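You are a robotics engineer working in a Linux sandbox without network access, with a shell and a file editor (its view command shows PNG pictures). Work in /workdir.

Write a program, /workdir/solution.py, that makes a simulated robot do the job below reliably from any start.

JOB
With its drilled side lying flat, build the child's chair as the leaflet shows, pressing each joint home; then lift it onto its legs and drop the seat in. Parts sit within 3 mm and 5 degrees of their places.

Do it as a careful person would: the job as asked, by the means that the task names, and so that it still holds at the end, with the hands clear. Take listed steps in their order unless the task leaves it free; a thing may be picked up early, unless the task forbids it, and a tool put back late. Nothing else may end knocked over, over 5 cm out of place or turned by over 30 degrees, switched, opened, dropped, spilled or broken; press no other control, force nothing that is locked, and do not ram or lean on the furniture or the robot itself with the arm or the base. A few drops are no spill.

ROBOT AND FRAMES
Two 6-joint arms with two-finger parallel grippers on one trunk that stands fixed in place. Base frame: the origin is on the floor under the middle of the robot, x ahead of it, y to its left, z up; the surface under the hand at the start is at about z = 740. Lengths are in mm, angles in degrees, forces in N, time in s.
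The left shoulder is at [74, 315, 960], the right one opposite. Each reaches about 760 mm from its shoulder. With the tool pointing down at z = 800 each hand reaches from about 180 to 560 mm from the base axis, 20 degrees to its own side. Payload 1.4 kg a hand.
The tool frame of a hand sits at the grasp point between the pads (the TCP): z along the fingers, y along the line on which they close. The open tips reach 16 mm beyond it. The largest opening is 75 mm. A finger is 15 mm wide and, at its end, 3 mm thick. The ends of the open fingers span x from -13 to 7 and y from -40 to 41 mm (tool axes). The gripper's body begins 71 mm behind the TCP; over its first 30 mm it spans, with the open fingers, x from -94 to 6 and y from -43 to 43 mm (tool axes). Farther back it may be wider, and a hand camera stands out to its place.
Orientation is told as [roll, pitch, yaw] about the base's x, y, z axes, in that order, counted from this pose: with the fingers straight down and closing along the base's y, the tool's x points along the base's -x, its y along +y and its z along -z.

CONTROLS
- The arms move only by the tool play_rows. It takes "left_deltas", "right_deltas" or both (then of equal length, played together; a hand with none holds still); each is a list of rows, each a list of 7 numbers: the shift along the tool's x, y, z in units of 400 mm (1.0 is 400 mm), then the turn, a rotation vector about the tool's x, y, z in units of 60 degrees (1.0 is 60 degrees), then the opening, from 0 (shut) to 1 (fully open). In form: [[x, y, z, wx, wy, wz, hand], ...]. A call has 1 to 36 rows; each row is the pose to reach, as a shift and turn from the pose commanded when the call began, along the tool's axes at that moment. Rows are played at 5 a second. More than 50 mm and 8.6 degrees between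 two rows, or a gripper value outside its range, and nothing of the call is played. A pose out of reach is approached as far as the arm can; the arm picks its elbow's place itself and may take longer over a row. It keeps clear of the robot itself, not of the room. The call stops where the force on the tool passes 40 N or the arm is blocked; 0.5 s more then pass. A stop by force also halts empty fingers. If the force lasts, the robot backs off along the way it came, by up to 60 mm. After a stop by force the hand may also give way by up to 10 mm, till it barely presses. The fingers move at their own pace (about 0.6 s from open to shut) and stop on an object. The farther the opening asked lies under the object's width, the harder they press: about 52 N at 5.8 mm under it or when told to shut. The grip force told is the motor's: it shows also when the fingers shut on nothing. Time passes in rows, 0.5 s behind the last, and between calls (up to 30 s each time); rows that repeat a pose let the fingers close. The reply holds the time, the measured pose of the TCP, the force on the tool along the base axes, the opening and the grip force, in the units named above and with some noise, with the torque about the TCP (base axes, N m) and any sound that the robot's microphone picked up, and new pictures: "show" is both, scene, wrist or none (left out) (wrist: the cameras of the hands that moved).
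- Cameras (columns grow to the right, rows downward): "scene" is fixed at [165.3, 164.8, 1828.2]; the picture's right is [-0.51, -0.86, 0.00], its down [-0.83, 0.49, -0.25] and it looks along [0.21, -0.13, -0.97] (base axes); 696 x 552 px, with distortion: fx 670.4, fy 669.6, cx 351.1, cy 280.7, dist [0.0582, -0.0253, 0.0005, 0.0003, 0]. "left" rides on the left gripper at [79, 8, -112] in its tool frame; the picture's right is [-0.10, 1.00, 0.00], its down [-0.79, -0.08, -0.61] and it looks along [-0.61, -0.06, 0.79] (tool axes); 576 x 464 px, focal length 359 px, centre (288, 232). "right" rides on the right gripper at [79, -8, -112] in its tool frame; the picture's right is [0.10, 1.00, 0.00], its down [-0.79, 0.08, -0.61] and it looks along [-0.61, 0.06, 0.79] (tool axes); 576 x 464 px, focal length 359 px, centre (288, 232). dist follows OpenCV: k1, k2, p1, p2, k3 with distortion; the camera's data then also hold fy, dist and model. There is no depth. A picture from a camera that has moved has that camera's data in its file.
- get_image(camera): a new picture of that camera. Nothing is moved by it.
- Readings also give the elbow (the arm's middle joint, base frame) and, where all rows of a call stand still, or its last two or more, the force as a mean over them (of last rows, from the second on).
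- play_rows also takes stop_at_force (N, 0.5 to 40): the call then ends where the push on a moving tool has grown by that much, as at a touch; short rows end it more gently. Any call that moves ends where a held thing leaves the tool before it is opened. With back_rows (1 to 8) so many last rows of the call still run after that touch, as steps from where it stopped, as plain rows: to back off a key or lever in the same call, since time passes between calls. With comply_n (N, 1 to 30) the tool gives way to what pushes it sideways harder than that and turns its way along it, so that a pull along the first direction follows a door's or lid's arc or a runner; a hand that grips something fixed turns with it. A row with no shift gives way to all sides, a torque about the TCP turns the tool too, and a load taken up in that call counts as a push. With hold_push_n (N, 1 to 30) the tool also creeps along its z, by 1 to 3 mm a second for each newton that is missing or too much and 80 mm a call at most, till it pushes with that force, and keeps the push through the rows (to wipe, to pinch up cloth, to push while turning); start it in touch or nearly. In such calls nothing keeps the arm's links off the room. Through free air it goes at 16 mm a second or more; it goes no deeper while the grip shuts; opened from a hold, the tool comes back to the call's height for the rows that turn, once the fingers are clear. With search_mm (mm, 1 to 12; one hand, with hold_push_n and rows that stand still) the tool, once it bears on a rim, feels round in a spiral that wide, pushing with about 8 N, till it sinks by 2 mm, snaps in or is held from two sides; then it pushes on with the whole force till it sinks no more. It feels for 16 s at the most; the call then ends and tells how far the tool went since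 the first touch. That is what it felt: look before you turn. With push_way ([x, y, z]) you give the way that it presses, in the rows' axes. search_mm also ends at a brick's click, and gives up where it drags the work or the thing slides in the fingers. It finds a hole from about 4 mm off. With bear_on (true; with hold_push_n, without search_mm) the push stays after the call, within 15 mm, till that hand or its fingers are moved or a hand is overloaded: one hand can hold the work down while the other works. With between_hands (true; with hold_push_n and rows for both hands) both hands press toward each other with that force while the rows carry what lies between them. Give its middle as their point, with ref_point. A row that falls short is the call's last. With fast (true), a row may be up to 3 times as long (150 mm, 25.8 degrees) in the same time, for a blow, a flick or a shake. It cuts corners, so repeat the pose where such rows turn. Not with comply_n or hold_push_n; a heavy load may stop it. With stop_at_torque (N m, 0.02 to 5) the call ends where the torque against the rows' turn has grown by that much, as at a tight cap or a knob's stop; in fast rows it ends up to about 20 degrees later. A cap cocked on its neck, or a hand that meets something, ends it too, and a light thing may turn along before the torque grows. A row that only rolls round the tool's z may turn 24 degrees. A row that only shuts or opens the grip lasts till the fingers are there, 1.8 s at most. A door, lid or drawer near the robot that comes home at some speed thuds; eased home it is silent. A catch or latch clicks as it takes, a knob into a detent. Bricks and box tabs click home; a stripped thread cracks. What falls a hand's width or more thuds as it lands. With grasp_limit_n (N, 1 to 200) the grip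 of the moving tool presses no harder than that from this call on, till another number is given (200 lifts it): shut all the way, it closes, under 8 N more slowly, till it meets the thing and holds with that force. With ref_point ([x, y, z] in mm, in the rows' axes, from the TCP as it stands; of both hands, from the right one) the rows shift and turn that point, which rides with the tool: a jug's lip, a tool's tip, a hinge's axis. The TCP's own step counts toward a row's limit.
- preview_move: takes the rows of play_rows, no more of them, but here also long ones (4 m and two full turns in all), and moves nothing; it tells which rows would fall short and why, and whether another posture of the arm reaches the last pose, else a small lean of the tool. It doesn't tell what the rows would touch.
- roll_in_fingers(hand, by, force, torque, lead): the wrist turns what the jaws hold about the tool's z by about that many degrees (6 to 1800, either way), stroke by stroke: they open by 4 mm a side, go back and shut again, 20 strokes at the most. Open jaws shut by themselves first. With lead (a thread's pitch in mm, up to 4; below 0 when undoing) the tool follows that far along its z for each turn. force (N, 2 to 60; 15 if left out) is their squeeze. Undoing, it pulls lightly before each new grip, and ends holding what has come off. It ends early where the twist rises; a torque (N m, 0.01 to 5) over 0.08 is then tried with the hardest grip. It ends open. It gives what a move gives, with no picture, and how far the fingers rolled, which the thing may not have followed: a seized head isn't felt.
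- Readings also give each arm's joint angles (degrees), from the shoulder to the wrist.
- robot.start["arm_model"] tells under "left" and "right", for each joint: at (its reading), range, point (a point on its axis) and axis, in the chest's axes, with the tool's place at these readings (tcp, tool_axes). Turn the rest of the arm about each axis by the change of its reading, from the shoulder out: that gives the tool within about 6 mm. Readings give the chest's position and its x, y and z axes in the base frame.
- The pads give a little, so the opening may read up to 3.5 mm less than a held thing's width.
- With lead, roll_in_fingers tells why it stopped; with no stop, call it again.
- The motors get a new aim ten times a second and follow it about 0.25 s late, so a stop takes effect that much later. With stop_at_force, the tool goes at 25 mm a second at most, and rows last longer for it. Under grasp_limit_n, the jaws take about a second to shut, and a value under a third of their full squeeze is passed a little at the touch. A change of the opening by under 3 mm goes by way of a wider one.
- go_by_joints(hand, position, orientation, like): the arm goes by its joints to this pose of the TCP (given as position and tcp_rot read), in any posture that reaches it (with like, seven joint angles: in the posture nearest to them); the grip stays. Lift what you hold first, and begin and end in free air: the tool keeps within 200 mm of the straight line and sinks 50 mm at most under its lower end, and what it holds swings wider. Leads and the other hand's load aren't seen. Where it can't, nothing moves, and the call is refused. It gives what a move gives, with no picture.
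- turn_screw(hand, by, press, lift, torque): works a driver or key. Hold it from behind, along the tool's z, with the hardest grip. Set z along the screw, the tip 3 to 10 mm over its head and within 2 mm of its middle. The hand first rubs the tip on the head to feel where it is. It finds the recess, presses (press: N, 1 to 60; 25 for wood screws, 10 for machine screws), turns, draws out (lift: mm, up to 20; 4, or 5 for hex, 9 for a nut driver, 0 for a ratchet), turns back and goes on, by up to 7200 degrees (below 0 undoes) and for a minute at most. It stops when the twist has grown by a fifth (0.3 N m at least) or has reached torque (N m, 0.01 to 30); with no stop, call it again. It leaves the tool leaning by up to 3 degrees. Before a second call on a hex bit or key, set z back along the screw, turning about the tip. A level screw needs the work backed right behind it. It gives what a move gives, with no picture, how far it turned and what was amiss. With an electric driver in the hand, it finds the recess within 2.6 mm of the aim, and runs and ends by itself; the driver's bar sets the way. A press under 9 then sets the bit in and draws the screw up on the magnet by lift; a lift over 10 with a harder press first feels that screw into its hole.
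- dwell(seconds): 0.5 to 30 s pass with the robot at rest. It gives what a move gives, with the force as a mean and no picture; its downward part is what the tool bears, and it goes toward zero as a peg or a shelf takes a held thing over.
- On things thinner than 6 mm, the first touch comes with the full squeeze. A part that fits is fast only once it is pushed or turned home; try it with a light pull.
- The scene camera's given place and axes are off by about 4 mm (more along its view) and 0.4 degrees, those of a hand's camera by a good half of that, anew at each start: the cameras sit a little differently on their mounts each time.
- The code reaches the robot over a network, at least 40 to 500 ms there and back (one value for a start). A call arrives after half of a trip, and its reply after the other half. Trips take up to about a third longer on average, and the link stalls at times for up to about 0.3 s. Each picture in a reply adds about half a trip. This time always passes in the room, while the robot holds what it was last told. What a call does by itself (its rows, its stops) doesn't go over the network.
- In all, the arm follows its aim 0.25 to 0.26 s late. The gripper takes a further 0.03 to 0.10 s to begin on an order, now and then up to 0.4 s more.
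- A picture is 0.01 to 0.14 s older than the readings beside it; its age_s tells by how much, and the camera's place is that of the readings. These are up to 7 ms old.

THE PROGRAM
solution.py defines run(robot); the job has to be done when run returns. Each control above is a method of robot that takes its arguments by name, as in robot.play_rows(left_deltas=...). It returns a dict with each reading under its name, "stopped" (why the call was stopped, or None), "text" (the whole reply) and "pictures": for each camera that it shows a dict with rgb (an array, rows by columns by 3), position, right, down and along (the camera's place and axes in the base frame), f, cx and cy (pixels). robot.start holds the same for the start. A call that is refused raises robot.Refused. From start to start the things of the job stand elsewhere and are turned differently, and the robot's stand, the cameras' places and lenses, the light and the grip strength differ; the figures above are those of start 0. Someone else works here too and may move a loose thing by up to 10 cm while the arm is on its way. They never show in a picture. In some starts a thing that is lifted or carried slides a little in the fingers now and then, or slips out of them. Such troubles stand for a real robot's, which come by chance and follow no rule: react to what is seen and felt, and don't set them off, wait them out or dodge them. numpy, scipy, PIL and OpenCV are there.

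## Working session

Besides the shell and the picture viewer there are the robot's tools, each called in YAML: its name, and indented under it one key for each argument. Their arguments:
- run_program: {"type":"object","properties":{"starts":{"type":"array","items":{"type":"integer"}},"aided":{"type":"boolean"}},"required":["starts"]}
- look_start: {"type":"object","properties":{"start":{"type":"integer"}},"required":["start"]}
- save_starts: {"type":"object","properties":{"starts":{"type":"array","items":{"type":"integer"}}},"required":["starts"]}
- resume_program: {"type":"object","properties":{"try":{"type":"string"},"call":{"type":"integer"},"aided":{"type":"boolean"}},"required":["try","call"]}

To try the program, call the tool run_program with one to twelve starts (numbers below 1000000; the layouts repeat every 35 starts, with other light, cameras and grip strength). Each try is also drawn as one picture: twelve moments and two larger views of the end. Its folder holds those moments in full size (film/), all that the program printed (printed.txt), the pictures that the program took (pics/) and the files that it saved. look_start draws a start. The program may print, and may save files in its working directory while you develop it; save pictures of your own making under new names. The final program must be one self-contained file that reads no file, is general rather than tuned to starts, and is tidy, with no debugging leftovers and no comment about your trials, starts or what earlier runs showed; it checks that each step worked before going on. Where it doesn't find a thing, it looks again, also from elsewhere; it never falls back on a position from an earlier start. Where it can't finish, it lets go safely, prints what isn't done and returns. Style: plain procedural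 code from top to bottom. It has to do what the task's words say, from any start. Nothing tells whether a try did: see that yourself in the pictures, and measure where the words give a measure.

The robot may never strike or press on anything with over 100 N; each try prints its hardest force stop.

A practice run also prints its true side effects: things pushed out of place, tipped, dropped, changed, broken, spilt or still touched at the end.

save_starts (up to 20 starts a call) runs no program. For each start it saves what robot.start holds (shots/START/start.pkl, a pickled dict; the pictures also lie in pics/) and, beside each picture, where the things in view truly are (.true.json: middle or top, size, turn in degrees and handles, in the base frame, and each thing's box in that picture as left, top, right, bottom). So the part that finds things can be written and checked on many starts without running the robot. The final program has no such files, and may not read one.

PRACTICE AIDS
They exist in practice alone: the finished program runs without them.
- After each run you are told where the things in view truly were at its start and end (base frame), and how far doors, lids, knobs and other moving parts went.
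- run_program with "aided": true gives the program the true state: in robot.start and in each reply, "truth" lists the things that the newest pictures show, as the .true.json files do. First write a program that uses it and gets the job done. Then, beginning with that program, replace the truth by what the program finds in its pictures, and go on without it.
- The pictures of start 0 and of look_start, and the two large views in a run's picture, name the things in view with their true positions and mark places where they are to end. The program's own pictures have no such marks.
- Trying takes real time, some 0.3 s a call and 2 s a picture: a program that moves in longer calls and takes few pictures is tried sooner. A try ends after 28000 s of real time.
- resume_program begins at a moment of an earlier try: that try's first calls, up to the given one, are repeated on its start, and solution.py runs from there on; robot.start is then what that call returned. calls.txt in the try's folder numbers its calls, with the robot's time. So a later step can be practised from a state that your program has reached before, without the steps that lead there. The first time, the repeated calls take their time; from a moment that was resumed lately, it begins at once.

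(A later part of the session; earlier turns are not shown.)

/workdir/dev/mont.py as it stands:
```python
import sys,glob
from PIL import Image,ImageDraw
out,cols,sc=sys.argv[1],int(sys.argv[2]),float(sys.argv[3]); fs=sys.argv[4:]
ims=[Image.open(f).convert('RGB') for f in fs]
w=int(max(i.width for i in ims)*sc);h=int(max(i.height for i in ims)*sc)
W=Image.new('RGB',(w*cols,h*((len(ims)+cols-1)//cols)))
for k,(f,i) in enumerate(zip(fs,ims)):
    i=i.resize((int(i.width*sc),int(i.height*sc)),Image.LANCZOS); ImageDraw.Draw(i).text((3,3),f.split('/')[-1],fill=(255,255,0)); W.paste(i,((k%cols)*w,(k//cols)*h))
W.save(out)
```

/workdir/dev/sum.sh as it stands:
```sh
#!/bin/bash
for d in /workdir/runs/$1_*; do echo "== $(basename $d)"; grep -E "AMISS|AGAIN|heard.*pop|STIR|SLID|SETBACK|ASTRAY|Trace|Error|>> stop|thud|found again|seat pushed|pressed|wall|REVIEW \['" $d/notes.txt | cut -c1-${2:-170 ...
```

run_program:
  starts: [80,82,84,86,88,89,91,92,93,94]
  aided: true

```text
start 80: the program ran to its end; ended at 2092 s after 554 calls; force stops 0; side effects: none; picture: runs/027_start80/film.png
truly, at the start (base frame, mm): left side frame middle [475.0, -116.0, 749.0], turned -89.0 degrees; chair dowel middle [549.0, 228.0, 765.0], turned -90.0 degrees; chair dowel middle [549.0, 196.0, 765.0], turned -90.0 degrees; chair dowel middle [549.0, 164.0, 765.0], turned -90.0 degrees; chair dowel middle [549.0, 132.0, 765.0], turned -90.0 degrees; chair dowel middle [594.0, 228.0, 765.0], turned -90.0 degrees; chair dowel middle [594.0, 196.0, 765.0], turned -90.0 degrees; chair dowel middle [594.0, 164.0, 765.0], turned -90.0 degrees; chair dowel middle [594.0, 132.0, 765.0], turned -90.0 degrees; chair dowel middle [639.0, 228.0, 765.0], turned -90.0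 degrees; chair dowel middle [639.0, 196.0, 765.0], turned -90.0 degrees; chair dowel middle [639.0, 164.0, 765.0], turned -90.0 degrees; chair dowel middle [639.0, 132.0, 765.0], turned -90.0 degrees; drop-in seat middle [675.0, -430.0, 797.0], turned -90.0 degrees; pine seat rail middle [400.0, -281.0, 758.0], turned -100.0 degrees; pine seat rail middle [419.0, -349.0, 758.0], turned -92.0 degrees
truly, at the end (base frame, mm): left side frame middle [618.0, 283.0, 940.0], turned -21.0 degrees; drop-in seat middle [572.0, 173.0, 928.0], turned -111.0 degrees; wide back rail middle [664.0, 137.0, 1025.0], turned 159.0 degrees; wide back rail middle [664.0, 137.0, 1108.0], turned 159.0 degrees; right side frame middle [531.0, 61.0, 940.0], turned -21.0 degrees
Setback: no arm gets at the part.
Setback: upper has slipped out of the fingers.
The chair stands, with its seat in.

start 82: the program ran to its end; ended at 1742 s after 526 calls; force stops 0; side effects: none; picture: runs/027_start82/film.png
truly, at the start (base frame, mm): left side frame middle [479.0, -42.0, 749.0], turned -96.0 degrees; chair dowel middle [549.0, 328.0, 765.0], turned -90.0 degrees; chair dowel middle [549.0, 296.0, 765.0], turned -90.0 degrees; chair dowel middle [549.0, 264.0, 765.0], turned -90.0 degrees; chair dowel middle [549.0, 232.0, 765.0], turned -90.0 degrees; chair dowel middle [594.0, 328.0, 765.0], turned -90.0 degrees; chair dowel middle [594.0, 296.0, 765.0], turned -90.0 degrees; chair dowel middle [594.0, 264.0, 765.0], turned -90.0 degrees; chair dowel middle [594.0, 232.0, 765.0], turned -90.0 degrees; chair dowel middle [639.0, 328.0, 765.0], turned -90.0 degrees; chair dowel middle [639.0, 296.0, 765.0], turned -90.0 degrees; chair dowel middle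 [639.0, 264.0, 765.0], turned -90.0 degrees; chair dowel middle [639.0, 232.0, 765.0], turned -90.0 degrees; drop-in seat middle [675.0, -330.0, 797.0], turned -90.0 degrees; pine seat rail middle [405.0, -213.0, 758.0], turned -91.0 degrees; pine seat rail middle [396.0, -268.0, 758.0], turned -90.0 degrees
truly, at the end (base frame, mm): left side frame middle [479.0, 366.0, 940.0], turned 17.0 degrees; drop-in seat middle [511.0, 250.0, 928.0], turned -73.0 degrees; pine seat rail middle [421.0, 224.0, 912.0], turned -163.0 degrees; thin stretcher middle [421.0, 224.0, 825.0], turned -163.0 degrees; wide back rail middle [605.0, 279.0, 1108.0], turned -163.0 degrees; wide back rail middle [605.0, 279.0, 1025.0], turned -163.0 degrees; right side frame middle [547.0, 137.0, 940.0], turned 17.0 degrees
Setback: too little of rail 3 is in sight.
The chair stands, with its seat in.

start 84: the program ran to its end; ended at 1990 s after 565 calls; force stops 0; side effects: none; picture: runs/027_start84/film.png
truly, at the start (base frame, mm): left side frame middle [400.0, -83.0, 749.0], turned -84.0 degrees; chair dowel middle [449.0, 278.0, 765.0], turned -90.0 degrees; chair dowel middle [449.0, 246.0, 765.0], turned -90.0 degrees; chair dowel middle [449.0, 214.0, 765.0], turned -90.0 degrees; chair dowel middle [449.0, 182.0, 765.0], turned -90.0 degrees; chair dowel middle [494.0, 278.0, 765.0], turned -90.0 degrees; chair dowel middle [494.0, 246.0, 765.0], turned -90.0 degrees; chair dowel middle [494.0, 214.0, 765.0], turned -90.0 degrees; chair dowel middle [494.0, 182.0, 765.0], turned -90.0 degrees; chair dowel middle [539.0, 278.0, 765.0], turned -90.0 degrees; chair dowel middle [539.0, 246.0, 765.0], turned -90.0 degrees; chair dowel middle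 [539.0, 214.0, 765.0], turned -90.0 degrees; chair dowel middle [539.0, 182.0, 765.0], turned -90.0 degrees; drop-in seat middle [575.0, -380.0, 797.0], turned -90.0 degrees; pine seat rail middle [289.0, -257.0, 758.0], turned -86.0 degrees; pine seat rail middle [314.0, -303.0, 758.0], turned -90.0 degrees
truly, at the end (base frame, mm): left side frame middle [443.0, 323.0, 940.0], turned 12.0 degrees; drop-in seat middle [465.0, 206.0, 928.0], turned -78.0 degrees; pine seat rail middle [561.0, 227.0, 912.0], turned -168.0 degrees; thin stretcher middle [373.0, 187.0, 825.0], turned -168.0 degrees; wide back rail middle [561.0, 227.0, 1025.0], turned -168.0 degrees; wide back rail middle [561.0, 227.0, 1108.0], turned -168.0 degrees; right side frame middle [492.0, 90.0, 940.0], turned 12.0 degrees
Setback: rail 1 has slipped out of the fingers.
The chair stands, with its seat in.

start 86: the program ran to its end; ended at 1751 s after 482 calls; force stops 0; side effects: none; picture: runs/027_start86/film.png
truly, at the start (base frame, mm): left side frame middle [492.0, 56.0, 749.0], turned -92.0 degrees; chair dowel middle [549.0, 428.0, 765.0], turned -90.0 degrees; chair dowel middle [549.0, 396.0, 765.0], turned -90.0 degrees; chair dowel middle [549.0, 364.0, 765.0], turned -90.0 degrees; chair dowel middle [549.0, 332.0, 765.0], turned -90.0 degrees; chair dowel middle [594.0, 428.0, 765.0], turned -90.0 degrees; chair dowel middle [594.0, 396.0, 765.0], turned -90.0 degrees; chair dowel middle [594.0, 364.0, 765.0], turned -90.0 degrees; chair dowel middle [594.0, 332.0, 765.0], turned -90.0 degrees; chair dowel middle [639.0, 428.0, 765.0], turned -90.0 degrees; chair dowel middle [639.0, 396.0, 765.0], turned -90.0 degrees; chair dowel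 middle [639.0, 364.0, 765.0], turned -90.0 degrees; chair dowel middle [639.0, 332.0, 765.0], turned -90.0 degrees; drop-in seat middle [675.0, -230.0, 797.0], turned -90.0 degrees; pine seat rail middle [416.0, -108.0, 758.0], turned -91.0 degrees; pine seat rail middle [414.0, -153.0, 758.0], turned -90.0 degrees
truly, at the end (base frame, mm): left side frame middle [626.0, 476.0, 940.0], turned -8.0 degrees; drop-in seat middle [606.0, 359.0, 928.0], turned -98.0 degrees; thin stretcher middle [514.0, 372.0, 825.0], turned 172.0 degrees; wide back rail middle [704.0, 344.0, 1025.0], turned -8.0 degrees; wide back rail middle [704.0, 344.0, 1108.0], turned 172.0 degrees; right side frame middle [592.0, 240.0, 940.0], turned -8.0 degrees
The chair stands, with its seat in.

start 88: the program ran to its end; ended at 1914 s after 551 calls; force stops 0; side effects: none; picture: runs/027_start88/film.png
truly, at the start (base frame, mm): left side frame middle [498.0, 26.0, 749.0], turned -93.0 degrees; chair dowel middle [549.0, 378.0, 765.0], turned -90.0 degrees; chair dowel middle [549.0, 346.0, 765.0], turned -90.0 degrees; chair dowel middle [549.0, 314.0, 765.0], turned -90.0 degrees; chair dowel middle [549.0, 282.0, 765.0], turned -90.0 degrees; chair dowel middle [594.0, 378.0, 765.0], turned -90.0 degrees; chair dowel middle [594.0, 346.0, 765.0], turned -90.0 degrees; chair dowel middle [594.0, 314.0, 765.0], turned -90.0 degrees; chair dowel middle [594.0, 282.0, 765.0], turned -90.0 degrees; chair dowel middle [639.0, 378.0, 765.0], turned -90.0 degrees; chair dowel middle [639.0, 346.0, 765.0], turned -90.0 degrees; chair dowel middle [639.0, 314.0, 765.0], turned -90.0 degrees; chair dowel middle [639.0, 282.0, 765.0], turned -90.0 degrees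; drop-in seat middle [675.0, -280.0, 797.0], turned -90.0 degrees; pine seat rail middle [403.0, -137.0, 758.0], turned -98.0 degrees; pine seat rail middle [421.0, -213.0, 758.0], turned -88.0 degrees
truly, at the end (base frame, mm): left side frame middle [629.0, 127.0, 940.0], turned -39.0 degrees; drop-in seat middle [532.0, 52.0, 930.0], turned -128.0 degrees; pine seat rail middle [628.0, -26.0, 912.0], turned -39.0 degrees; pine seat rail middle [480.0, 94.0, 911.0], turned 138.0 degrees; thin stretcher middle [628.0, -26.0, 825.0], turned -39.0 degrees; thin stretcher middle [479.0, 95.0, 825.0], turned 141.0 degrees; wide back rail middle [628.0, -27.0, 1025.0], turned -39.0 degrees; wide back rail middle [628.0, -27.0, 1108.0], turned 141.0 degrees; right side frame middle [479.0, -58.0, 940.0], turned -39.0 degrees
Setback: the left arm is held up on its way.
Setback: the seat does not lie in its place.
Setback: seat is not where it was.
Setback: seat is not where it was.
Setback: seat is not where it was.
Setback: seat is not where it was.
Setback: seat is not where it was.
Not done: drop the seat in; press home a joint that was heard to come apart.

start 89: the program ran to its end; ended at 1838 s after 508 calls; force stops 0; side effects: none; picture: runs/027_start89/film.png
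truly, at the start (base frame, mm): left side frame middle [480.0, 10.0, 749.0], turned -88.0 degrees; chair dowel middle [549.0, 378.0, 765.0], turned -90.0 degrees; chair dowel middle [549.0, 346.0, 765.0], turned -90.0 degrees; chair dowel middle [549.0, 314.0, 765.0], turned -90.0 degrees; chair dowel middle [549.0, 282.0, 765.0], turned -90.0 degrees; chair dowel middle [594.0, 378.0, 765.0], turned -90.0 degrees; chair dowel middle [594.0, 346.0, 765.0], turned -90.0 degrees; chair dowel middle [594.0, 314.0, 765.0], turned -90.0 degrees; chair dowel middle [594.0, 282.0, 765.0], turned -90.0 degrees; chair dowel middle [639.0, 378.0, 765.0], turned -90.0 degrees; chair dowel middle [639.0, 346.0, 765.0], turned -90.0 degrees; chair dowel middle [639.0, 314.0, 765.0], turned -90.0 degrees; chair dowel middle [639.0, 282.0, 765.0], turned -90.0 degrees; drop-in seat middle [675.0, -280.0, 797.0], turned -90.0 degrees; pine seat rail middle [414.0, -143.0, 758.0], turned -90.0 degrees; pine seat rail middle [431.0, -187.0, 758.0], turned -94.0 degrees
truly, at the end (base frame, mm): left side frame middle [621.0, 435.0, 940.0], turned -15.0 degrees; drop-in seat middle [587.0, 321.0, 928.0], turned -105.0 degrees; pine seat rail middle [683.0, 295.0, 912.0], turned 165.0 degrees; thin stretcher middle [498.0, 346.0, 825.0], turned 165.0 degrees; wide back rail middle [683.0, 295.0, 1108.0], turned 165.0 degrees; wide back rail middle [683.0, 295.0, 1025.0], turned 165.0 degrees; right side frame middle [559.0, 205.0, 940.0], turned -15.0 degrees
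Setback: seat is not where it was.
Setback: the right arm finds no free way.
The chair stands, with its seat in.

start 91: the program ran to its end; ended at 1820 s after 525 calls; force stops 0; side effects: none; picture: runs/027_start91/film.png
truly, at the start (base frame, mm): left side frame middle [405.0, 70.0, 749.0], turned -89.0 degrees; chair dowel middle [449.0, 428.0, 765.0], turned -90.0 degrees; chair dowel middle [449.0, 396.0, 765.0], turned -90.0 degrees; chair dowel middle [449.0, 364.0, 765.0], turned -90.0 degrees; chair dowel middle [449.0, 332.0, 765.0], turned -90.0 degrees; chair dowel middle [494.0, 428.0, 765.0], turned -90.0 degrees; chair dowel middle [494.0, 396.0, 765.0], turned -90.0 degrees; chair dowel middle [494.0, 364.0, 765.0], turned -90.0 degrees; chair dowel middle [494.0, 332.0, 765.0], turned -90.0 degrees; chair dowel middle [539.0, 428.0, 765.0], turned -90.0 degrees; chair dowel middle [539.0, 396.0, 765.0], turned -90.0 degrees; chair dowel middle [539.0, 364.0, 765.0], turned -90.0 degrees; chair dowel middle [539.0, 332.0, 765.0], turned -90.0 degrees; drop-in seat middle [575.0, -230.0, 797.0], turned -90.0 degrees; pine seat rail middle [313.0, -76.0, 758.0], turned -90.0 degrees; pine seat rail middle [276.0, -145.0, 758.0], turned -91.0 degrees
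truly, at the end (base frame, mm): left side frame middle [522.0, 503.0, 940.0], turned -11.0 degrees; drop-in seat middle [495.0, 387.0, 928.0], turned -101.0 degrees; thin stretcher middle [404.0, 406.0, 826.0], turned 169.0 degrees; wide back rail middle [593.0, 367.0, 1108.0], turned 169.0 degrees; wide back rail middle [593.0, 367.0, 1025.0], turned 169.0 degrees; right side frame middle [475.0, 270.0, 940.0], turned -11.0 degrees
Setback: the left arm is held up on its way.
Setback: the right arm finds no free way.
The chair stands, with its seat in.

start 92: the program ran to its end; ended at 1634 s after 476 calls; force stops 0; side effects: none; picture: runs/027_start92/film.png
truly, at the start (base frame, mm): left side frame middle [422.0, -29.0, 749.0], turned -93.0 degrees; chair dowel middle [449.0, 328.0, 765.0], turned -90.0 degrees; chair dowel middle [449.0, 296.0, 765.0], turned -90.0 degrees; chair dowel middle [449.0, 264.0, 765.0], turned -90.0 degrees; chair dowel middle [449.0, 232.0, 765.0], turned -90.0 degrees; chair dowel middle [494.0, 328.0, 765.0], turned -90.0 degrees; chair dowel middle [494.0, 296.0, 765.0], turned -90.0 degrees; chair dowel middle [494.0, 264.0, 765.0], turned -90.0 degrees; chair dowel middle [494.0, 232.0, 765.0], turned -90.0 degrees; chair dowel middle [539.0, 328.0, 765.0], turned -90.0 degrees; chair dowel middle [539.0, 296.0, 765.0], turned -90.0 degrees; chair dowel middle [539.0, 264.0, 765.0], turned -90.0 degrees; chair dowel middle [539.0, 232.0, 765.0], turned -90.0 degrees; drop-in seat middle [575.0, -330.0, 797.0], turned -90.0 degrees; pine seat rail middle [333.0, -197.0, 758.0], turned -89.0 degrees; pine seat rail middle [311.0, -259.0, 758.0], turned -93.0 degrees
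truly, at the end (base frame, mm): left side frame middle [513.0, 397.0, 940.0], turned -18.0 degrees; drop-in seat middle [472.0, 285.0, 928.0], turned -108.0 degrees; wide back rail middle [567.0, 253.0, 1108.0], turned 162.0 degrees; wide back rail middle [567.0, 254.0, 1025.0], turned 162.0 degrees; right side frame middle [438.0, 171.0, 940.0], turned -18.0 degrees
The chair stands, with its seat in.

start 93: the program ran to its end; ended at 1895 s after 506 calls; force stops 0; side effects: chair seat is still touched; picture: runs/027_start93/film.png
truly, at the start (base frame, mm): left side frame middle [477.0, -28.0, 749.0], turned -85.0 degrees; chair dowel middle [549.0, 328.0, 765.0], turned -90.0 degrees; chair dowel middle [549.0, 296.0, 765.0], turned -90.0 degrees; chair dowel middle [549.0, 264.0, 765.0], turned -90.0 degrees; chair dowel middle [549.0, 232.0, 765.0], turned -90.0 degrees; chair dowel middle [594.0, 328.0, 765.0], turned -90.0 degrees; chair dowel middle [594.0, 296.0, 765.0], turned -90.0 degrees; chair dowel middle [594.0, 264.0, 765.0], turned -90.0 degrees; chair dowel middle [594.0, 232.0, 765.0], turned -90.0 degrees; chair dowel middle [639.0, 328.0, 765.0], turned -90.0 degrees; chair dowel middle [639.0, 296.0, 765.0], turned -90.0 degrees; chair dowel middle [639.0, 264.0, 765.0], turned -90.0 degrees; chair dowel middle [639.0, 232.0, 765.0], turned -90.0 degrees; drop-in seat middle [675.0, -330.0, 797.0], turned -90.0 degrees; pine seat rail middle [399.0, -182.0, 758.0], turned -89.0 degrees; pine seat rail middle [434.0, -236.0, 758.0], turned -86.0 degrees
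truly, at the end (base frame, mm): left side frame middle [619.0, 390.0, 940.0], turned -24.0 degrees; drop-in seat middle [247.0, -601.0, 1142.0], turned 120.0 degrees; pine seat rail middle [483.0, 321.0, 912.0], turned 156.0 degrees; pine seat rail middle [658.0, 242.0, 912.0], turned 156.0 degrees; thin stretcher middle [658.0, 242.0, 825.0], turned 156.0 degrees; thin stretcher middle [483.0, 321.0, 825.0], turned 156.0 degrees; wide back rail middle [658.0, 242.0, 1108.0], turned 156.0 degrees; wide back rail middle [658.0, 242.0, 1025.0], turned 156.0 degrees; right side frame middle [522.0, 173.0, 940.0], turned -24.0 degrees
Setback: the right arm cannot bring seat to its place.
Setback: the right arm finds no free way.
Setback: the right arm finds no free way.
Setback: the right arm finds no free way.
Setback: the right arm finds no free way.
Setback: the right arm finds no free way.
While standing back: the right arm finds no free way.
While standing back: the right arm finds no free way.
Not done: drop the seat in.

start 94: the program ran to its end; ended at 2211 s after 619 calls; force stops 0; side effects: none; picture: runs/027_start94/film.png
truly, at the start (base frame, mm): left side frame middle [373.0, -1.0, 749.0], turned 94.0 degrees; chair dowel middle [449.0, 378.0, 765.0], turned -90.0 degrees; chair dowel middle [449.0, 346.0, 765.0], turned -90.0 degrees; chair dowel middle [449.0, 314.0, 765.0], turned -90.0 degrees; chair dowel middle [449.0, 282.0, 765.0], turned -90.0 degrees; chair dowel middle [494.0, 378.0, 765.0], turned -90.0 degrees; chair dowel middle [494.0, 346.0, 765.0], turned -90.0 degrees; chair dowel middle [494.0, 314.0, 765.0], turned -90.0 degrees; chair dowel middle [494.0, 282.0, 765.0], turned -90.0 degrees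; chair dowel middle [539.0, 378.0, 765.0], turned -90.0 degrees; chair dowel middle [539.0, 346.0, 765.0], turned -90.0 degrees; chair dowel middle [539.0, 314.0, 765.0], turned -90.0 degrees; chair dowel middle [539.0, 282.0, 765.0], turned -90.0 degrees; drop-in seat middle [575.0, -280.0, 797.0], turned -90.0 degrees; pine seat rail middle [315.0, -164.0, 758.0], turned -93.0 degrees; pine seat rail middle [288.0, -209.0, 758.0], turned -93.0 degrees
truly, at the end (base frame, mm): left side frame middle [450.0, 199.0, 940.0], turned 8.0 degrees; drop-in seat middle [465.0, 80.0, 928.0], turned -82.0 degrees; thin stretcher middle [372.0, 68.0, 826.0], turned -172.0 degrees; wide back rail middle [563.0, 95.0, 1025.0], turned -172.0 degrees; wide back rail middle [563.0, 94.0, 1108.0], turned -172.0 degrees; right side frame middle [484.0, -37.0, 940.0], turned 8.0 degrees
Setback: the left arm is held up on its way.
Setback: rail 0 has slipped out of the fingers.
Setback: rail 0 does not go home.
Setback: too little of rail 5 is in sight.
The chair stands, with its seat in.
```

```bash
cd /workdir; dev/sum.sh 027 200
```

```text
== 027_start80
[208s c46]    >> stopped in row 11 (left hand): the arm was blocked; the commanded pose is now the measured one
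[301s c75] STIR
[1095s c290] SETBACK fit_rail (4,) no arm gets at the part
[1507s c406] STIR
[1605s c434]    >> stopped in row 10 (left hand): the held thing left the tool; the commanded pose is now the measured one
[1605s c434] SETBACK fit_upper () upper has slipped out of the fingers
[1629s c439] found again upper True [515.   114.25 943.08] [508.27 147.4  748.98] |upper T[506, 150, 749] y-87 t0 d[ 2.3 -2.6 -0. ]
[1791s c491] pressed [-0.11 -0.13  0.39  0.06 -0.07  0.06]
[2086s c553] seat pushed 0.91 [-0.6  -0.18 -0.39 -0.07 -0.07  0.31] |seat T[572, 173, 928] y-111 t0 d[ 3.7 -2.4 10.6] |lower T[618, 283, 940] y-21 t90 d[ 4.1 -2.6  0. ]
[2092s c554] wall 3695.17 cpu 346.94
== 027_start82
[147s c34] STIR
[713s c221] SETBACK fit_rail (3,) too little of rail 3 is in sight
[713s c221] REVIEW ['lower']
[740s c225] found again lower True [392.53 -68.53 749.1 ] [392.66 -68.57 749.03] |lower T[391, -69, 749] y-91 t0 d[1.7 0.4 0. ]
[1109s c338] STIR
[1468s c459] pressed [-0.   -0.05  0.82  0.05 -0.05 -0.09]
[1683s c503] SLID seat
[1687s c505] SLID seat
[1738s c525] seat pushed 0.94 [ 0.04 -0.43 -0.22 -0.01 -0.02 -0.14] |seat T[511, 250, 928] y-73 t0 d[ 2.5  1.  10.7] |lower T[479, 366, 940] y17 t90 d[ 2.2 -0.1 -0.1]
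[1742s c526] wall 3238.4 cpu 308.67
== 027_start84
[108s c19] STIR
[169s c36] STIR
[318s c85] STIR
[504s c140]    >> stopped in row 8 (right hand): the held thing left the tool; the commanded pose is now the measured one
[504s c140] SETBACK fit_rail (1,) rail 1 has slipped out of the fingers
[521s c145] found again rail 1 True [ 325.97 -394.08  857.57] [ 320.11 -299.89  758.  ] |rail 1 T[315, -297, 758] y-82 t90 d[ 5.1 -2.9  0. ]
[1212s c340] STIR
[1665s c490] pressed [-0.24  0.01  0.4  -0.04  0.01  0.01]
[1985s c564] seat pushed 0.95 [-0.16 -0.17 -0.33 -0.01 -0.01 -0.09] |seat T[465, 206, 928] y-78 t0 d[ 1.3 -1.7 10.6] |lower T[443, 323, 940] y12 t90 d[-0.  -1.8 -0.2]
[1990s c565] wall 3551.09 cpu 331.66
== 027_start86
[1499s c427] pressed [-0.18 -0.1   0.37  0.04 -0.06  0.03]
[1712s c474] seat pushed 0.96 [-0.9   0.97 -1.22 -0.07 -0.33  0.35] |seat T[605, 359, 928] y-98 t0 d[-2.1  6.   9.9] |lower T[626, 476, 940] y-8 t90 d[-3.2  5.4  0.1]
[1745s c481] seat pushed 1.0 [-0.84  0.65 -0.85  0.05 -0.25  0.29] |seat T[606, 359, 928] y-98 t0 d[-2.3  5.5 10.3] |lower T[626, 476, 940] y-8 t90 d[-2.8  5.3  0.1]
[1750s c482] wall 3375.63 cpu 302.59
== 027_start88
[134s c30] STIR
[607s c182] SETBACK fit_rail (2,) the left arm is held up on its way
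[1441s c450] pressed [ 0.01 -0.1   0.58  0.04 -0.01  0.13]
[1621s c491]    >> heard: pop
[1631s c494]    >> stopped in row 13 (right hand): the held thing left the tool; the commanded pose is now the measured one
[1659s c502] seat pushed 0.89 [-25.48   0.08   2.23  -0.3    0.74   0.97] |seat T[522, 65, 930] y-131 t1 d[-1.9 -3.7 11.3] |lower T[622, 134, 940] y-42 t90 d[-1.7 -3.   0.1]
[1698s c510] seat pushed 0.83 [-24.54  -7.7   13.7   -1.77   1.09   1.26] |seat T[532, 53, 930] y-128 t1 d[ -6.3 -10.5  22.8] |lower T[628, 127, 940] y-39 t90 d[-1.4 -3.4  0.2]
[1702s c512] seat pushed 0.87 [-25.48  -2.98   9.76  -1.43   0.93   0.82] |seat T[532, 53, 930] y-128 t1 d[-4.  -6.2 18.8] |lower T[628, 127, 940] y-39 t90 d[-1.4 -3.4  0.2]
[1702s c512] SETBACK drop_seat_in () the seat does not lie in its place
[1731s c518] SETBACK drop_seat_in () seat is not where it was
[1733s c519] REVIEW ['lower']
[1754s c523] found again lower True [626.69 123.73 940.11] [627.3  124.6  940.15] |lower T[628, 127, 940] y-39 t90 d[-0.7 -2.4  0.2]
[1778s c527] SETBACK drop_seat_in () seat is not where it was
[1780s c528] REVIEW ['lower']
[1804s c533] found again lower False [627.68 124.32 940.13] [628.79 126.52 940.2 ] |lower T[629, 127, 940] y-39 t90 d[-0.2 -0.5  0.2]
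[1818s c535] found again lower True [627.68 124.32 940.13] [628.98 126.51 940.2 ] |lower T[629, 127, 940] y-39 t90 d[-0.  -0.5  0.2]
[1842s c539] SETBACK drop_seat_in () seat is not where it was
[1845s c540] REVIEW ['lower']
[1868s c544] found again lower True [629.48 125.84 940.16] [629.27 128.95 940.22] |lower T[629, 127, 940] y-39 t90 d[0.3 1.9 0.2]
[1876s c545] SETBACK drop_seat_in () seat is not where it was
[1876s c545] REVIEW ['lower']
[1897s c549] found again lower True [629.18 127.61 940.21] [629.67 128.8  940.19] |lower T[629, 127, 940] y-39 t90 d[0.7 1.8 0.2]
[1907s c550] SETBACK drop_seat_in () seat is not where it was
[1914s c551] wall 3667.82 cpu 380.48
== 027_start89
[149s c29] STIR
[1542s c443] pressed [-0.22 -0.2   0.78  0.01 -0.02 -0.01]
[1660s c464] SETBACK drop_seat_in () seat is not where it was
[1663s c465] REVIEW ['seat']
[1690s c470] found again seat True [ 674.06 -280.22  808.93] [ 674.88 -280.11  808.99] |seat T[675, -280, 797] y-90 t0 d[-0.1 -0.1 12. ]
[1786s c497] SETBACK drop_seat_in () the right arm finds no free way
[1832s c507] seat pushed 0.95 [-1.34  0.18 -0.6   0.1  -0.13  0.3 ] |seat T[587, 321, 928] y-105 t0 d[ 1.6  2.1 10.4] |lower T[621, 435, 940] y-15 t90 d[2.5 1.7 0. ]
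[1838s c508] wall 3183.84 cpu 286.46
== 027_start91
[136s c30] STIR
[185s c45] STIR
[552s c158] SETBACK fit_rail (1,) the left arm is held up on its way
[1174s c338] STIR
[1232s c355] STIR
[1588s c471] pressed [-0.1   0.02  0.73  0.03  0.02  0.21]
[1769s c513] SETBACK drop_seat_in () the right arm finds no free way
[1815s c524] seat pushed 1.0 [-1.59 -0.3  -0.46  0.08 -0.08  0.27] |seat T[495, 387, 928] y-101 t0 d[ 4.1  3.1 10.6] |lower T[522, 503, 940] y-11 t90 d[4.3 3.3 0.1]
[1820s c525] wall 3532.43 cpu 360.29
== 027_start92
[151s c33] STIR
[790s c223] ASTRAY? [ 2.45 -0.73  4.33]
[881s c249] NOT SLID rail 4
[884s c251] NOT SLID rail 4
[1064s c310] STIR
[1403s c422] pressed [-0.09 -0.06  0.68 -0.01 -0.05  0.14]
[1630s c475] seat pushed 0.99 [-1.03  0.2  -0.8  -0.02 -0.15  0.44] |seat T[472, 285, 928] y-108 t0 d[ 7.7  1.8 10.4] |lower T[513, 397, 940] y-18 t90 d[7.8 1.4 0.2]
[1634s c476] wall 3149.06 cpu 291.85
== 027_start93
[156s c31] STIR
[223s c51] STIR
[508s c136] SLID rail 1
[590s c160] REVIEW ['rail 4']
[607s c164] found again rail 4 True [ 407.9  -476.11  763.89] [ 407.62 -476.36  764.  ] |-
[1210s c324] STIR
[1529s c417] SLID upper
[1651s c459] pressed [-0.24 -0.1   0.45 -0.05 -0.05 -0.1 ]
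[1809s c486] SLID seat
[1818s c487] NOT SLID seat
[1825s c488] NOT SLID seat
[1825s c489] SLID seat
[1842s c493] NOT SLID seat
[1842s c493] SLID seat
[1853s c495] SETBACK drop_seat_in () the right arm cannot bring seat to its place
[1864s c497] SETBACK drop_seat_in () the right arm finds no free way
[1866s c498] SETBACK drop_seat_in () the right arm finds no free way
[1867s c499] SETBACK drop_seat_in () the right arm finds no free way
[1869s c500] SETBACK drop_seat_in () the right arm finds no free way
[1871s c501] SETBACK drop_seat_in () the right arm finds no free way
[1895s c506] wall 3611.62 cpu 369.3
== 027_start94
[175s c36] STIR
[443s c124] SETBACK fit_rail (0,) the left arm is held up on its way
[458s c128]    >> stopped in row 35 (right hand): the held thing left the tool; the commanded pose is now the measured one
[458s c128] SETBACK fit_rail (0,) rail 0 has slipped out of the fingers
[476s c133] found again rail 0 True [ 290.83 -203.95  799.65] [ 291.64 -205.85  758.  ] |rail 0 T[289, -209, 758] y-93 t90 d[ 2.6  3.2 -0. ]
[561s c151] SLID rail 0
[575s c158] STIR
[586s c160] AGAIN rail 0
[606s c169] STIR
[616s c171] AGAIN rail 0
[632s c178] STIR
[642s c180] AGAIN rail 0
[657s c187] STIR
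[668s c189] SETBACK fit_rail (0,) rail 0 does not go home
[754s c213] AGAIN rail 0
[1167s c325] SETBACK fit_rail (5,) too little of rail 5 is in sight
[1170s c326] REVIEW ['rail 5']
[1186s c330] found again rail 5 True [ 328.98 -467.23  763.85] [ 328.28 -467.06  764.  ] |rail 5 T[325, -470, 764] y140 t90 d[ 3.3  2.9 -0. ]
[1474s c412] STIR
[1920s c555] pressed [-0.31  0.01  0.62  0.   -0.04  0.22]
[2205s c618] seat pushed 0.95 [-0.4  -0.79 -0.15 -0.09 -0.    0.04] |seat T[465, 80, 928] y-82 t0 d[-1.4  6.  10.9] |lower T[450, 199, 940] y8 t90 d[-2.1  5.8  0.1]
[2211s c619] wall 4328.06 cpu 397.08
```

```bash
cd /workdir; awk '/STEP stand_up/{f=1} f' runs/027_start88/notes.txt | grep -v cand | head -120 | cut -c1-260
```

```text
[1441s c450] STEP stand_up ()
[1441s c450] way? plan right 1.02 [ 0.   -0.53 -0.85] [-28. -34. 238.] [  5.64  55.5   88.11 -51.29 -54.87  88.53] [47.82 16.69 76.96 65.7  22.96 40.55]
[1441s c450] way? plan left 1.36 [ 0.   -0.53 -0.85] [-28. -34. 238.] [-57.9   54.07  89.32 -52.27 -69.89  88.24] [-39.38  22.99  68.26  66.69  25.72  44.58]
[1441s c450] way? plan left 1.36 [ 0.   -0.53 -0.85] [-28. -34. 238.] [-57.9   54.07  89.32 -52.27 -69.89  88.24] [-39.38  22.99  68.26  66.69  25.72  44.58]
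[1441s c450] plan lower left 1.36 17 [ 0.   -0.53 -0.85] [-28. -34. 238.] [-58.  60.  88. -57. -70.  88.] [-39.  22.  79.  57.  26.  45.]
[1481s c452]   view 215 left 5 
[1483s c453] ease left [-0.18 -0.47 -0.59] [-0.22  0.01  0.11 -0.16 -0.2  -0.24] bias [ 0.15  0.15 -0.06 -0.08  0.2  -0.04] F [ 0.3  0.7 -0.2]
[1483s c453]   view 216 left 5 
[1483s c453] doubt [0.17 0.27 0.32]
[1486s c454] ease left [ 0.25 -0.25 -0.6 ] [ 0.05  0.18 -0.07  0.05  0.34  0.22] bias [ 0.14  0.12 -0.05 -0.09  0.15 -0.07] F [ 1.2 -0.7  1.1]
[1488s c455] grasped lower 35.6 |lower T[390, 28, 749] y-89 t0 d[-2.1 -3.4 -0.1]
[1492s c456]   view 217 left 5 
[1492s c456] lifted |lower T[389, 24, 788] y-89 t0 d[-2.4 -3.6  0.5] [ 359.47  -11.04 1026.52] [ 0.  -0.1 -9.1] (array([62.98, 18.63, 99.73]), np.float64(9.217781856))
[1520s c460]   view 218 left 6 lower:1.00
[1520s c460] hover [44.06  0.85 -3.02 -0.01  0.91  1.25] |lower T[620, 146, 981] y-45 t89 d[ 0.  -4.2  3.1]
[1523s c461] ease left [-0.45  0.92  5.67] [-0.08 -0.52 -0.08 -0.24 -0.52  0.47] bias [ 0.2   0.49  0.01  0.08  0.52 -0.4 ] F [  4.   -5.4 -11.6]
[1526s c462] ease left [ 0.79 -0.8   3.18] [-0.06 -0.04 -0.5   0.02 -0.08  0.62] bias [ 0.2   0.49  0.01  0.08  0.52 -0.4 ] F [  3.6  -8.2 -11.9]
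[1526s c462] down [ 3.96 -0.46  0.19  0.16 -0.19  0.01] |lower T[618, 144, 940] y-45 t90 d[ 0.7 -5.4  4. ]
[1529s c463] ease left [-0.14 -0.07 -3.36] [-0.11  0.37  0.11 -0.16  0.23  0.1 ] bias [ 0.14  0.12 -0.05 -0.09  0.15 -0.07] F [0.  0.2 1.1]
[1533s c465]   view 219 left 6 
[1533s c465] CHECKPOINT chair stands
[1533s c465] chair [533.78  54.07] 134.0 0.88 True
[1533s c465] CHECKPOINT stand_up
[1533s c465] STEP drop_seat_in ()
[1533s c465] plan seat right 1.36 17 [ 0.7   0.72 -0.07] [-103.   -70.    -4.5] [ -20.   59.  114.  -60.  -64. -102.] [ 65.  44.  99. -40.  65. -77.] [ 69.  46.  95. -36.  69. -75.]
[1556s c469]   view 220 right 9 tray:0.59
[1559s c470] ease right [-0.47 -1.19 -0.65] [-0.08  0.09  0.   -0.04 -0.08  0.06] bias [-0.07 -0.02  0.14 -0.24 -0.03 -0.07] F [-0.4  0.1 -1.3]
[1559s c470]   view 221 right 8 tray:0.67
[1559s c470] doubt [0.48 2.01 0.24]
[1559s c471]   view 222 scene 10 upper:0.65
[1559s c471] doubt2 [0.34 0.68 0.17]
[1562s c472] ease right [-0.41 -1.67  1.04] [-0.14 -0.04  0.06 -0.26 -0.12  0.01] bias [-0.05 -0.01  0.13 -0.2  -0.01 -0.07] F [-0.6  0.4  0.6]
[1564s c473] ease right [0.41 0.19 1.27] [ 0.14 -0.17  0.08 -0.09  0.17  0.02] bias [-0.07  0.01  0.12 -0.19 -0.03 -0.08] F [ 1.8 -0.1 -2.7]
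[1565s c474] grasped seat 8.6 |seat T[675, -280, 801] y-90 t3 d[-2.  -4.3  8.1]
[1570s c475]   view 223 right 6 seat:0.94
[1570s c475] lifted |seat T[675, -281, 865] y-90 t4 d[-0.8 -5.2 12.1] [ 571.04 -356.1   880.9 ] [ 0.2 -0.2 -4.8] (array([  6.34,   1.47, 104.07]), np.float64(3.1324968))
[1589s c478]   view 224 right 6 seat:0.91 tray:0.67
[1594s c479]   view 225 left 5 seat:0.90
[1598s c480] ease right [ 0.34 -0.65 -0.55] [-0.08  0.11 -0.03 -0.21  0.14  0.49] bias [-0.02 -0.07  0.13 -0.04 -0.13 -0.42] F [ 0.6  2.4 -4.4]
[1598s c480]   view 226 right 6 seat:0.95 rail 2:0.65
[1598s c481]   view 227 left 6 seat:0.86
[1598s c481] look [-0.95 -2.56  0.8  -2.66 -1.86  0.86] [0.48 0.52 0.26] |seat T[500, 86, 952] y-130 t1 d[-1.9 -3.9 12. ] |lower T[619, 141, 940] y-45 t90 d[-0.8 -2.9  0.1]
[1598s c481] CHECKPOINT seat lined up
[1601s c482] ease right [-0.34  0.71  0.36] [ 0.01  0.13 -0.23 -0.09  0.15 -0.08] bias [-0.02 -0.07  0.13 -0.04 -0.13 -0.42] F [-1.  -1.9 -2.5]
[1603s c483] ease right [ 0.16 -0.54  0.  ] [ 0.01 -0.02  0.03  0.02  0.13  0.04] bias [-0.02 -0.07  0.13 -0.04 -0.13 -0.42] F [-0.1 -0.2 -2.4]
[1607s c484] ease right [-0.32  0.32 -0.36] [-0.02  0.1  -0.03 -0.07  0.08 -0.25] bias [-0.02 -0.07  0.13 -0.04 -0.13 -0.42] F [ 0.8  4.  -2.7]
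[1607s c485]   view 228 left 7 seat:0.94
[1607s c485]   view 229 right 6 seat:1.00 rail 2:0.65
[1607s c485] threaded True [24.09 17.96  1.57 25.16 17.67  1.57 24.02 17.81  1.82] |seat T[520, 70, 952] y-135 t0 d[-1.4 -2.7 11.3] |lower T[619, 141, 940] y-45 t90 d[-0.6 -2.9  0.1]
[1611s c486] ease right [-0.9   0.5   0.66] [ 0.08  0.02 -0.1  -0.07  0.19 -0.18] bias [-0.07 -0.08  0.21  0.01 -0.27 -0.29] F [ 0.6  2.6 -2.8]
[1611s c486]   view 230 right 6 seat:1.00 rail 2:0.50
[1611s c487]   view 231 left 7 seat:0.88
[1611s c487] look [ 0.98 -0.08  0.61  1.01  0.15  0.61  0.61  0.03  0.4 ] [0.42 0.63 0.21] |seat T[531, 62, 949] y-135 t0 d[-2.  -3.7 11.8] |lower T[619, 141, 940] y-45 t90 d[-0.7 -3.   0.1]
[1614s c488] ease right [ 0.35 -0.21  3.98] [-0.11 -0.31 -0.21 -0.16  0.27 -0.  ] bias [-0.07 -0.08  0.21  0.01 -0.27 -0.29] F [-0.1  1.8 -7. ]
[1614s c488]   view 232 right 6 seat:0.98 rail 2:0.40
[1614s c488] seat down 8.33 [7.61 2.39 1.01 5.4  3.36 1.   7.22 2.87 0.16] |seat T[531, 61, 934] y-136 t1 d[-1.  -3.5 11.9]
[1614s c488] CHECKPOINT seat down
[1618s c489] ease right [-0.69 -0.36 -2.51] [ 0.04  0.37 -0.06  0.05  0.32 -0.08] bias [-0.09 -0.18  0.14 -0.21 -0.19 -0.04] F [-1.4 -2.8  0.9]
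[1620s c490] ease right [-0.68 -0.82 -1.63] [-0.02 -0.03  0.26  0.24  0.05  0.27] bias [-0.08 -0.17  0.01 -0.34 -0.22 -0.18] F [-1.8 -5.5 -1.1]
[1620s c490] seat tipped [-3.3   2.52  1.27 -2.35  2.69  1.27  7.16  2.34  1.08] |seat T[532, 60, 932] y-135 t3 d[-2.  -3.4 10.1]
[1621s c491]    >> heard: pop
[1623s c493]   view 233 left 7 rail 0:0.07
[1623s c493]   view 234 right 6 seat:0.55 rail 0:0.12
[1623s c493] seat left [-13.28  -1.53   2.24   0.39   2.12  -0.15] |seat T[514, 78, 931] y-136 t2 d[  7.4 -13.9  10.3] |lower T[620, 141, 940] y-45 t90 d[-2.1 -3.1  0.1]
[1631s c494]    >> stopped in row 13 (right hand): the held thing left the tool; the commanded pose is now the measured one
[1637s c496]   view 235 right 8 upper:0.49 rail 0:0.05
[1642s c497] ease right [-9.89 10.89  0.34] [ 1.11 -0.06  0.23 -0.44 -1.67 -0.06] bias [-0.07  0.01  0.12 -0.19 -0.03 -0.08] F [-2.2  3.1 -0.1]
[1643s c498]   view 236 right 8 rail 0:0.08
[1659s c501]   view 237 left 6 rail 5:0.67
[1659s c502]   view 238 scene 7 upper:0.60
[1659s c502] seat pushed 0.89 [-25.48   0.08   2.23  -0.3    0.74   0.97] |seat T[522, 65, 930] y-131 t1 d[-1.9 -3.7 11.3] |lower T[622, 134, 940] y-42 t90 d[-1.7 -3.   0.1]
[1672s c504]   view 239 right 6 rail 0:0.07
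[1676s c505] ease right [-7.01  7.04 -0.55] [ 0.97  0.09  0.06 -0.3  -0.26 -0.19] bias [-0.07  0.01  0.12 -0.19 -0.03 -0.08] F [-2.9  1.9  0.1]
[1677s c506]   view 240 right 5 rail 0:0.06
[1698s c509]   view 241 left 6 
[1698s c510]   view 242 scene 7 seat:0.22 upper:0.68
[1698s c510] seat pushed 0.83 [-24.54  -7.7   13.7   -1.77   1.09   1.26] |seat T[532, 53, 930] y-128 t1 d[ -6.3 -10.5  22.8] |lower T[628, 127, 940] y-39 t90 d[-1.4 -3.4  0.2]
[1702s c511]   view 243 left 6 
[1702s c512]   view 244 scene 6 
[1702s c512] seat pushed 0.87 [-25.48  -2.98   9.76  -1.43   0.93   0.82] |seat T[532, 53, 930] y-128 t1 d[-4.  -6.2 18.8] |lower T[628, 127, 940] y-39 t90 d[-1.4 -3.4  0.2]
[1702s c512] SETBACK drop_seat_in () the seat does not lie in its place
[1702s c512] CHECKPOINT setback
[1702s c512] REVIEW []
[1707s c514]   view 245 scene 7 
[1707s c514] plan seat right 0.87 17 [0.7  0.72 0.  ] [-103.   -70.    -4.5] [ 64.  42. 112. -58.  58. -88.] [ 61.  42. 113. -61.  55. -90.] [ 65.  43. 111. -60.  59. -90.]
[1725s c517]   view 246 right 6 seat:0.54 upper:0.61 rail 0:0.16
[1731s c518] ease right [-0.38  0.52 -0.89] [ 0.05  0.14 -0.2   0.29  0.14  0.17] bias [-0.02 -0.04  0.06 -0.08 -0.04 -0.05] F [-0.1  0.4 -1. ]
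[1731s c518]   view 247 right 6 seat:0.37 upper:0.69 tray:0.54 rail 2:0.68
[1731s c518] SETBACK drop_seat_in () seat is not where it was
[1731s c518] CHECKPOINT setback
[1733s c519] REVIEW ['lower']
[1741s c521]   view 248 scene 7 
[1746s c522]   view 249 left 8 rail 4:0.33 rail 5:0.29 dowel 0:0.14 dowel 1:0.14 dowel 2:0.25
[1754s c523]   view 250 left 6 
[1754s c523] found again lower True [626.69 123.73 940.11] [627.3  124.6  940.15] |lower T[628, 127, 940] y-39 t90 d[-0.7 -2.4  0.2]
[1754s c523] plan seat right 1.07 17 [0.7  0.72 0.  ] [-103.   -70.    -4.5] [ 64.  43. 112. -58.  58. -88.] [ 61.  42. 113. -62.  55. -90.] [ 65.  43. 111. -60.  59. -90.]
[1772s c526]   view 251 right 6 seat:0.51 upper:0.64 rail 0:0.30
[1778s c527] ease right [-0.08  0.33  0.05] [-0.02  0.09 -0.   -0.41 -0.11  0.  ] bias [ 0.   -0.02  0.    0.11  0.03 -0.  ] F [0.6 0.9 0.2]
[1778s c527]   view 252 right 6 seat:0.46 upper:0.70 rail 2:0.64
[1778s c527] SETBACK drop_seat_in () seat is not where it was
[1778s c527] CHECKPOINT setback
[1780s c528] REVIEW ['lower']
[1790s c531]   view 253 scene 7 
[1797s c532]   view 254 left 8 upper:0.48 rail 4:0.52 rail 5:0.43 dowel 0:0.12 dowel 1:0.12 dowel 2:0.20
[1804s c533]   view 255 left 6 lower:0.42 rail 1:0.64
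[1804s c533] found again lower False [627.68 124.32 940.13] [628.79 126.52 940.2 ] |lower T[629, 127, 940] y-39 t90 d[-0.2 -0.5  0.2]
[1809s c534]   view 256 left 6 rail 4:0.55 dowel 1:0.12 dowel 2:0.38
[1818s c535]   view 257 left 6 
[1818s c535] found again lower True [627.68 124.32 940.13] [628.98 126.51 940.2 ] |lower T[629, 127, 940] y-39 t90 d[-0.  -0.5  0.2]
[1818s c535] plan seat right 1.25 17 [0.7  0.72 0.  ] [-103.   -70.    -4.5] [ 64.  43. 112. -59.  57. -88.] [ 61.  42. 113. -62.  55. -90.] [ 65.  43. 111. -60.  59. -90.]
[1836s c538]   view 258 right 6 seat:0.54 tray:0.70 rail 0:0.34
[1842s c539] ease right [-0.61  0.43 -0.73] [ 0.06  0.12  0.02 -0.18 -0.05  0.03] bias [-0.02 -0.03 -0.    0.05  0.01 -0.01] F [ 0.2  1.  -1.4]
[1842s c539]   view 259 right 6 seat:0.49 upper:0.65 rail 0:0.70 rail 2:0.63
[1842s c539] SETBACK drop_seat_in () seat is not where it was
[1842s c539] CHECKPOINT setback
[1845s c540] REVIEW ['lower']
[1852s c542]   view 260 scene 7 
[1859s c543]   view 261 left 7 rail 4:0.65 rail 5:0.23 dowel 0:0.11 dowel 1:0.11 dowel 2:0.40
[1868s c544]   view 262 left 6 
[1868s c544] found again lower True [629.48 125.84 940.16] [629.27 128.95 940.22] |lower T[629, 127, 940] y-39 t90 d[0.3 1.9 0.2]
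```

```bash
cd /workdir; R=runs/027_start88; python3 dev/mont.py v/m.png 3 0.62 $R/v229*.jpg $R/v231*.jpg $R/v232*.jpg $R/v233*.jpg $R/v234*.jpg $R/v235*.jpg; python3 - <<'F'
import pickle
log=pickle.load(open('/workdir/runs/027_start88/log.pkl','rb'))[1]
for c in range(488,496):
    r=log[c-1][2]; print(c,r['right_position'],r['right_tcp_rot'],r['right_force'],r['right_finger_gap'],r['right_grip_force'])
F
grep -n -E "rail 0|left \{" $R/notes.txt | grep -v view | head -20 | cut -c1-250
```

```text
488 [419.1, 85.7, 938.8] [-89.3, 2.5, 89.2] [-0.1, 1.8, -7.0] 8.6 55.9
489 [418.6, 84.2, 940.2] [-86.9, 1.4, 89.2] [-1.4, -2.8, 0.9] 8.6 55.7
490 [418.6, 83.7, 941.0] [-86.8, 1.2, 89.4] [-1.8, -5.5, -1.1] 8.6 55.7
491 [419.2, 84.9, 944.4] [-87.2, 1.0, 89.4] [0.0, 0.3, -2.0] 14.9 0.9
492 [386.0, 116.5, 945.1] [-86.9, 1.9, 89.2] [0.8, 3.6, -3.1] 14.8 0.9
61:[40s c8]     cand rail 0 [ 400.3 -140.   758. ] 171.0 1.09 15227.83 0.92
62:[40s c8]     cand rail 0 [ 418.14 -216.23  758.  ] 1.95 1.07 16749.47 0.9
235:[338s c104] plan rail 0 right 1.6 17 [ 0.71  0.   -0.71] [-2.  0.  0.] [ 70.  57.  63.  56.  45. -99.] [ 17.  28. 142. -31.  11.   9.]
241:[361s c109] grasped rail 0 17.3 |rail 0 T[421, -213, 758] y-88 t90 d[-2.6 -3.9  0.1]
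243:[363s c110] lifted |rail 0 T[419, -214, 805] y-88 t90 d[-2.6 -3.4 -0.5] [ 415.52 -217.33  806.23] [-0.5  0.5 -2.5] (array([-0.03, -0.39,  1.44]), np.float64(0.769824))
249:[384s c115] look [-0.14  0.33 -0.05] [0.21 0.32 0.23] |rail 0 T[361, 123, 899] y76 t0 d[-1.6 -3.  -0.2] |lower T[391, 27, 749] y-89 t0 d[-2.  -3.2 -0. ]
251:[387s c116] entered [ 0.14 -0.09  7.12] |rail 0 T[362, 123, 881] y76 t0 d[-1.8 -3.7  1. ]
253:[389s c117] entered [ 0.57 -0.44 -0.94] |rail 0 T[362, 123, 874] y76 t0 d[-1.7 -3.6 -0.1]
255:[393s c119] left {'snap': False, 'pop': False} [  0.36  -0.46   0.43   0.23   0.18 -15.98] |rail 0 T[362, 123, 869] y76 t0 d[-1.9 -4.  -0.7] |lower T[391, 27, 749] y-89 t0 d[-2.3 -3.3 -0. ]
256:[393s c119] plan rail 0 left 0.26 17 [ 0.34  0.   -0.94] [  0.   0. 102.] [-30.   9.  97.  55.  -4. -15.] [-31.  10.  96.  57.  -9. -31.]
262:[418s c125] grasped rail 0 17.3 |rail 0 T[362, 122, 869] y76 t0 d[-1.6 -2.6 -0.3]
265:[422s c127] twisted [ 0.16 -1.02  5.79  0.38  0.03  0.59] |rail 0 T[361, 122, 874] y91 t0 d[-1.  -3.4 -0.3] |lower T[391, 27, 749] y-89 t0 d[-2.1 -3.2 -0. ]
270:[433s c132] left {'snap': True, 'pop': False} [ 0.18 -0.03  0.04  0.05  0.02 -0.03] |rail 0 T[362, 123, 868] y90 t0 d[-2.1 -3.5 -0.1] |lower T[391, 27, 749] y-89 t0 d[-2.3 -3.3 -0. ]
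294:[477s c146] left {'snap': False, 'pop': False} [  -0.43   -0.42    0.05    0.28    0.06 -120.32] |rail 1 T[363, -69, 869] y-29 t0 d[-2.2 -3.6 -0.9] |lower T[391, 27, 749] y-89 t0 d[-2.7 -3.   0. ]
309:[517s c159] left {'snap': True, 'pop': False} [   0.      0.04    0.05   -0.01    0.03 -179.68] |rail 1 T[363, -70, 868] y-90 t0 d[-2.8 -2.7  0.2] |lower T[390, 27, 749] y-90 t0 d[-2.3 -3.6  0.1]
381:[716s c216] left {'snap': True, 'pop': False} [-0.02 -0.01  0.09 -0.   -0.    0.01] |rail 2 T[274, 122, 868] y89 t0 d[-1.8 -3.   0.2] |lower T[390, 27, 749] y-90 t0 d[-2.2 -3.4  0.1]
410:[776s c235] left {'snap': False, 'pop': False} [  0.05  -0.23   0.     0.01  -0.14 105.26] |rail 3 T[276, -70, 869] y-164 t0 d[-2.4 -3.3 -0.8] |lower T[390, 27, 749] y-90 t0 d[-1.9 -3.8  0.1]
425:[816s c247] left {'snap': True, 'pop': False} [   0.09   -0.19   -0.12    0.05    0.05 -179.72] |rail 3 T[276, -70, 868] y-90 t0 d[-2.7 -2.7  0.2] |lower T[390, 27, 749] y-90 t0 d[-2.4 -3.1  0. ]
469:[909s c274] left {'snap': False, 'pop': False} [-0.59 -1.09 -0.    0.47 -0.44 30.02] |rail 5 T[558, -68, 869] y120 t0 d[-2.4 -3.9 -0.7] |lower T[390, 27, 749] y-90 t0 d[-2.3 -2.8  0.2]
484:[947s c287] left {'snap': True, 'pop': False} [-0.   -0.02  0.02  0.08 -0.   -0.44] |rail 5 T[559, -68, 868] y90 t0 d[-2.5 -3.   0.4] |lower T[390, 27, 749] y-90 t0 d[-2.2 -3.3  0.2]Traceback (most recent call last):
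  File "<stdin>", line 4, in <module>
KeyError: 'right_position'
```

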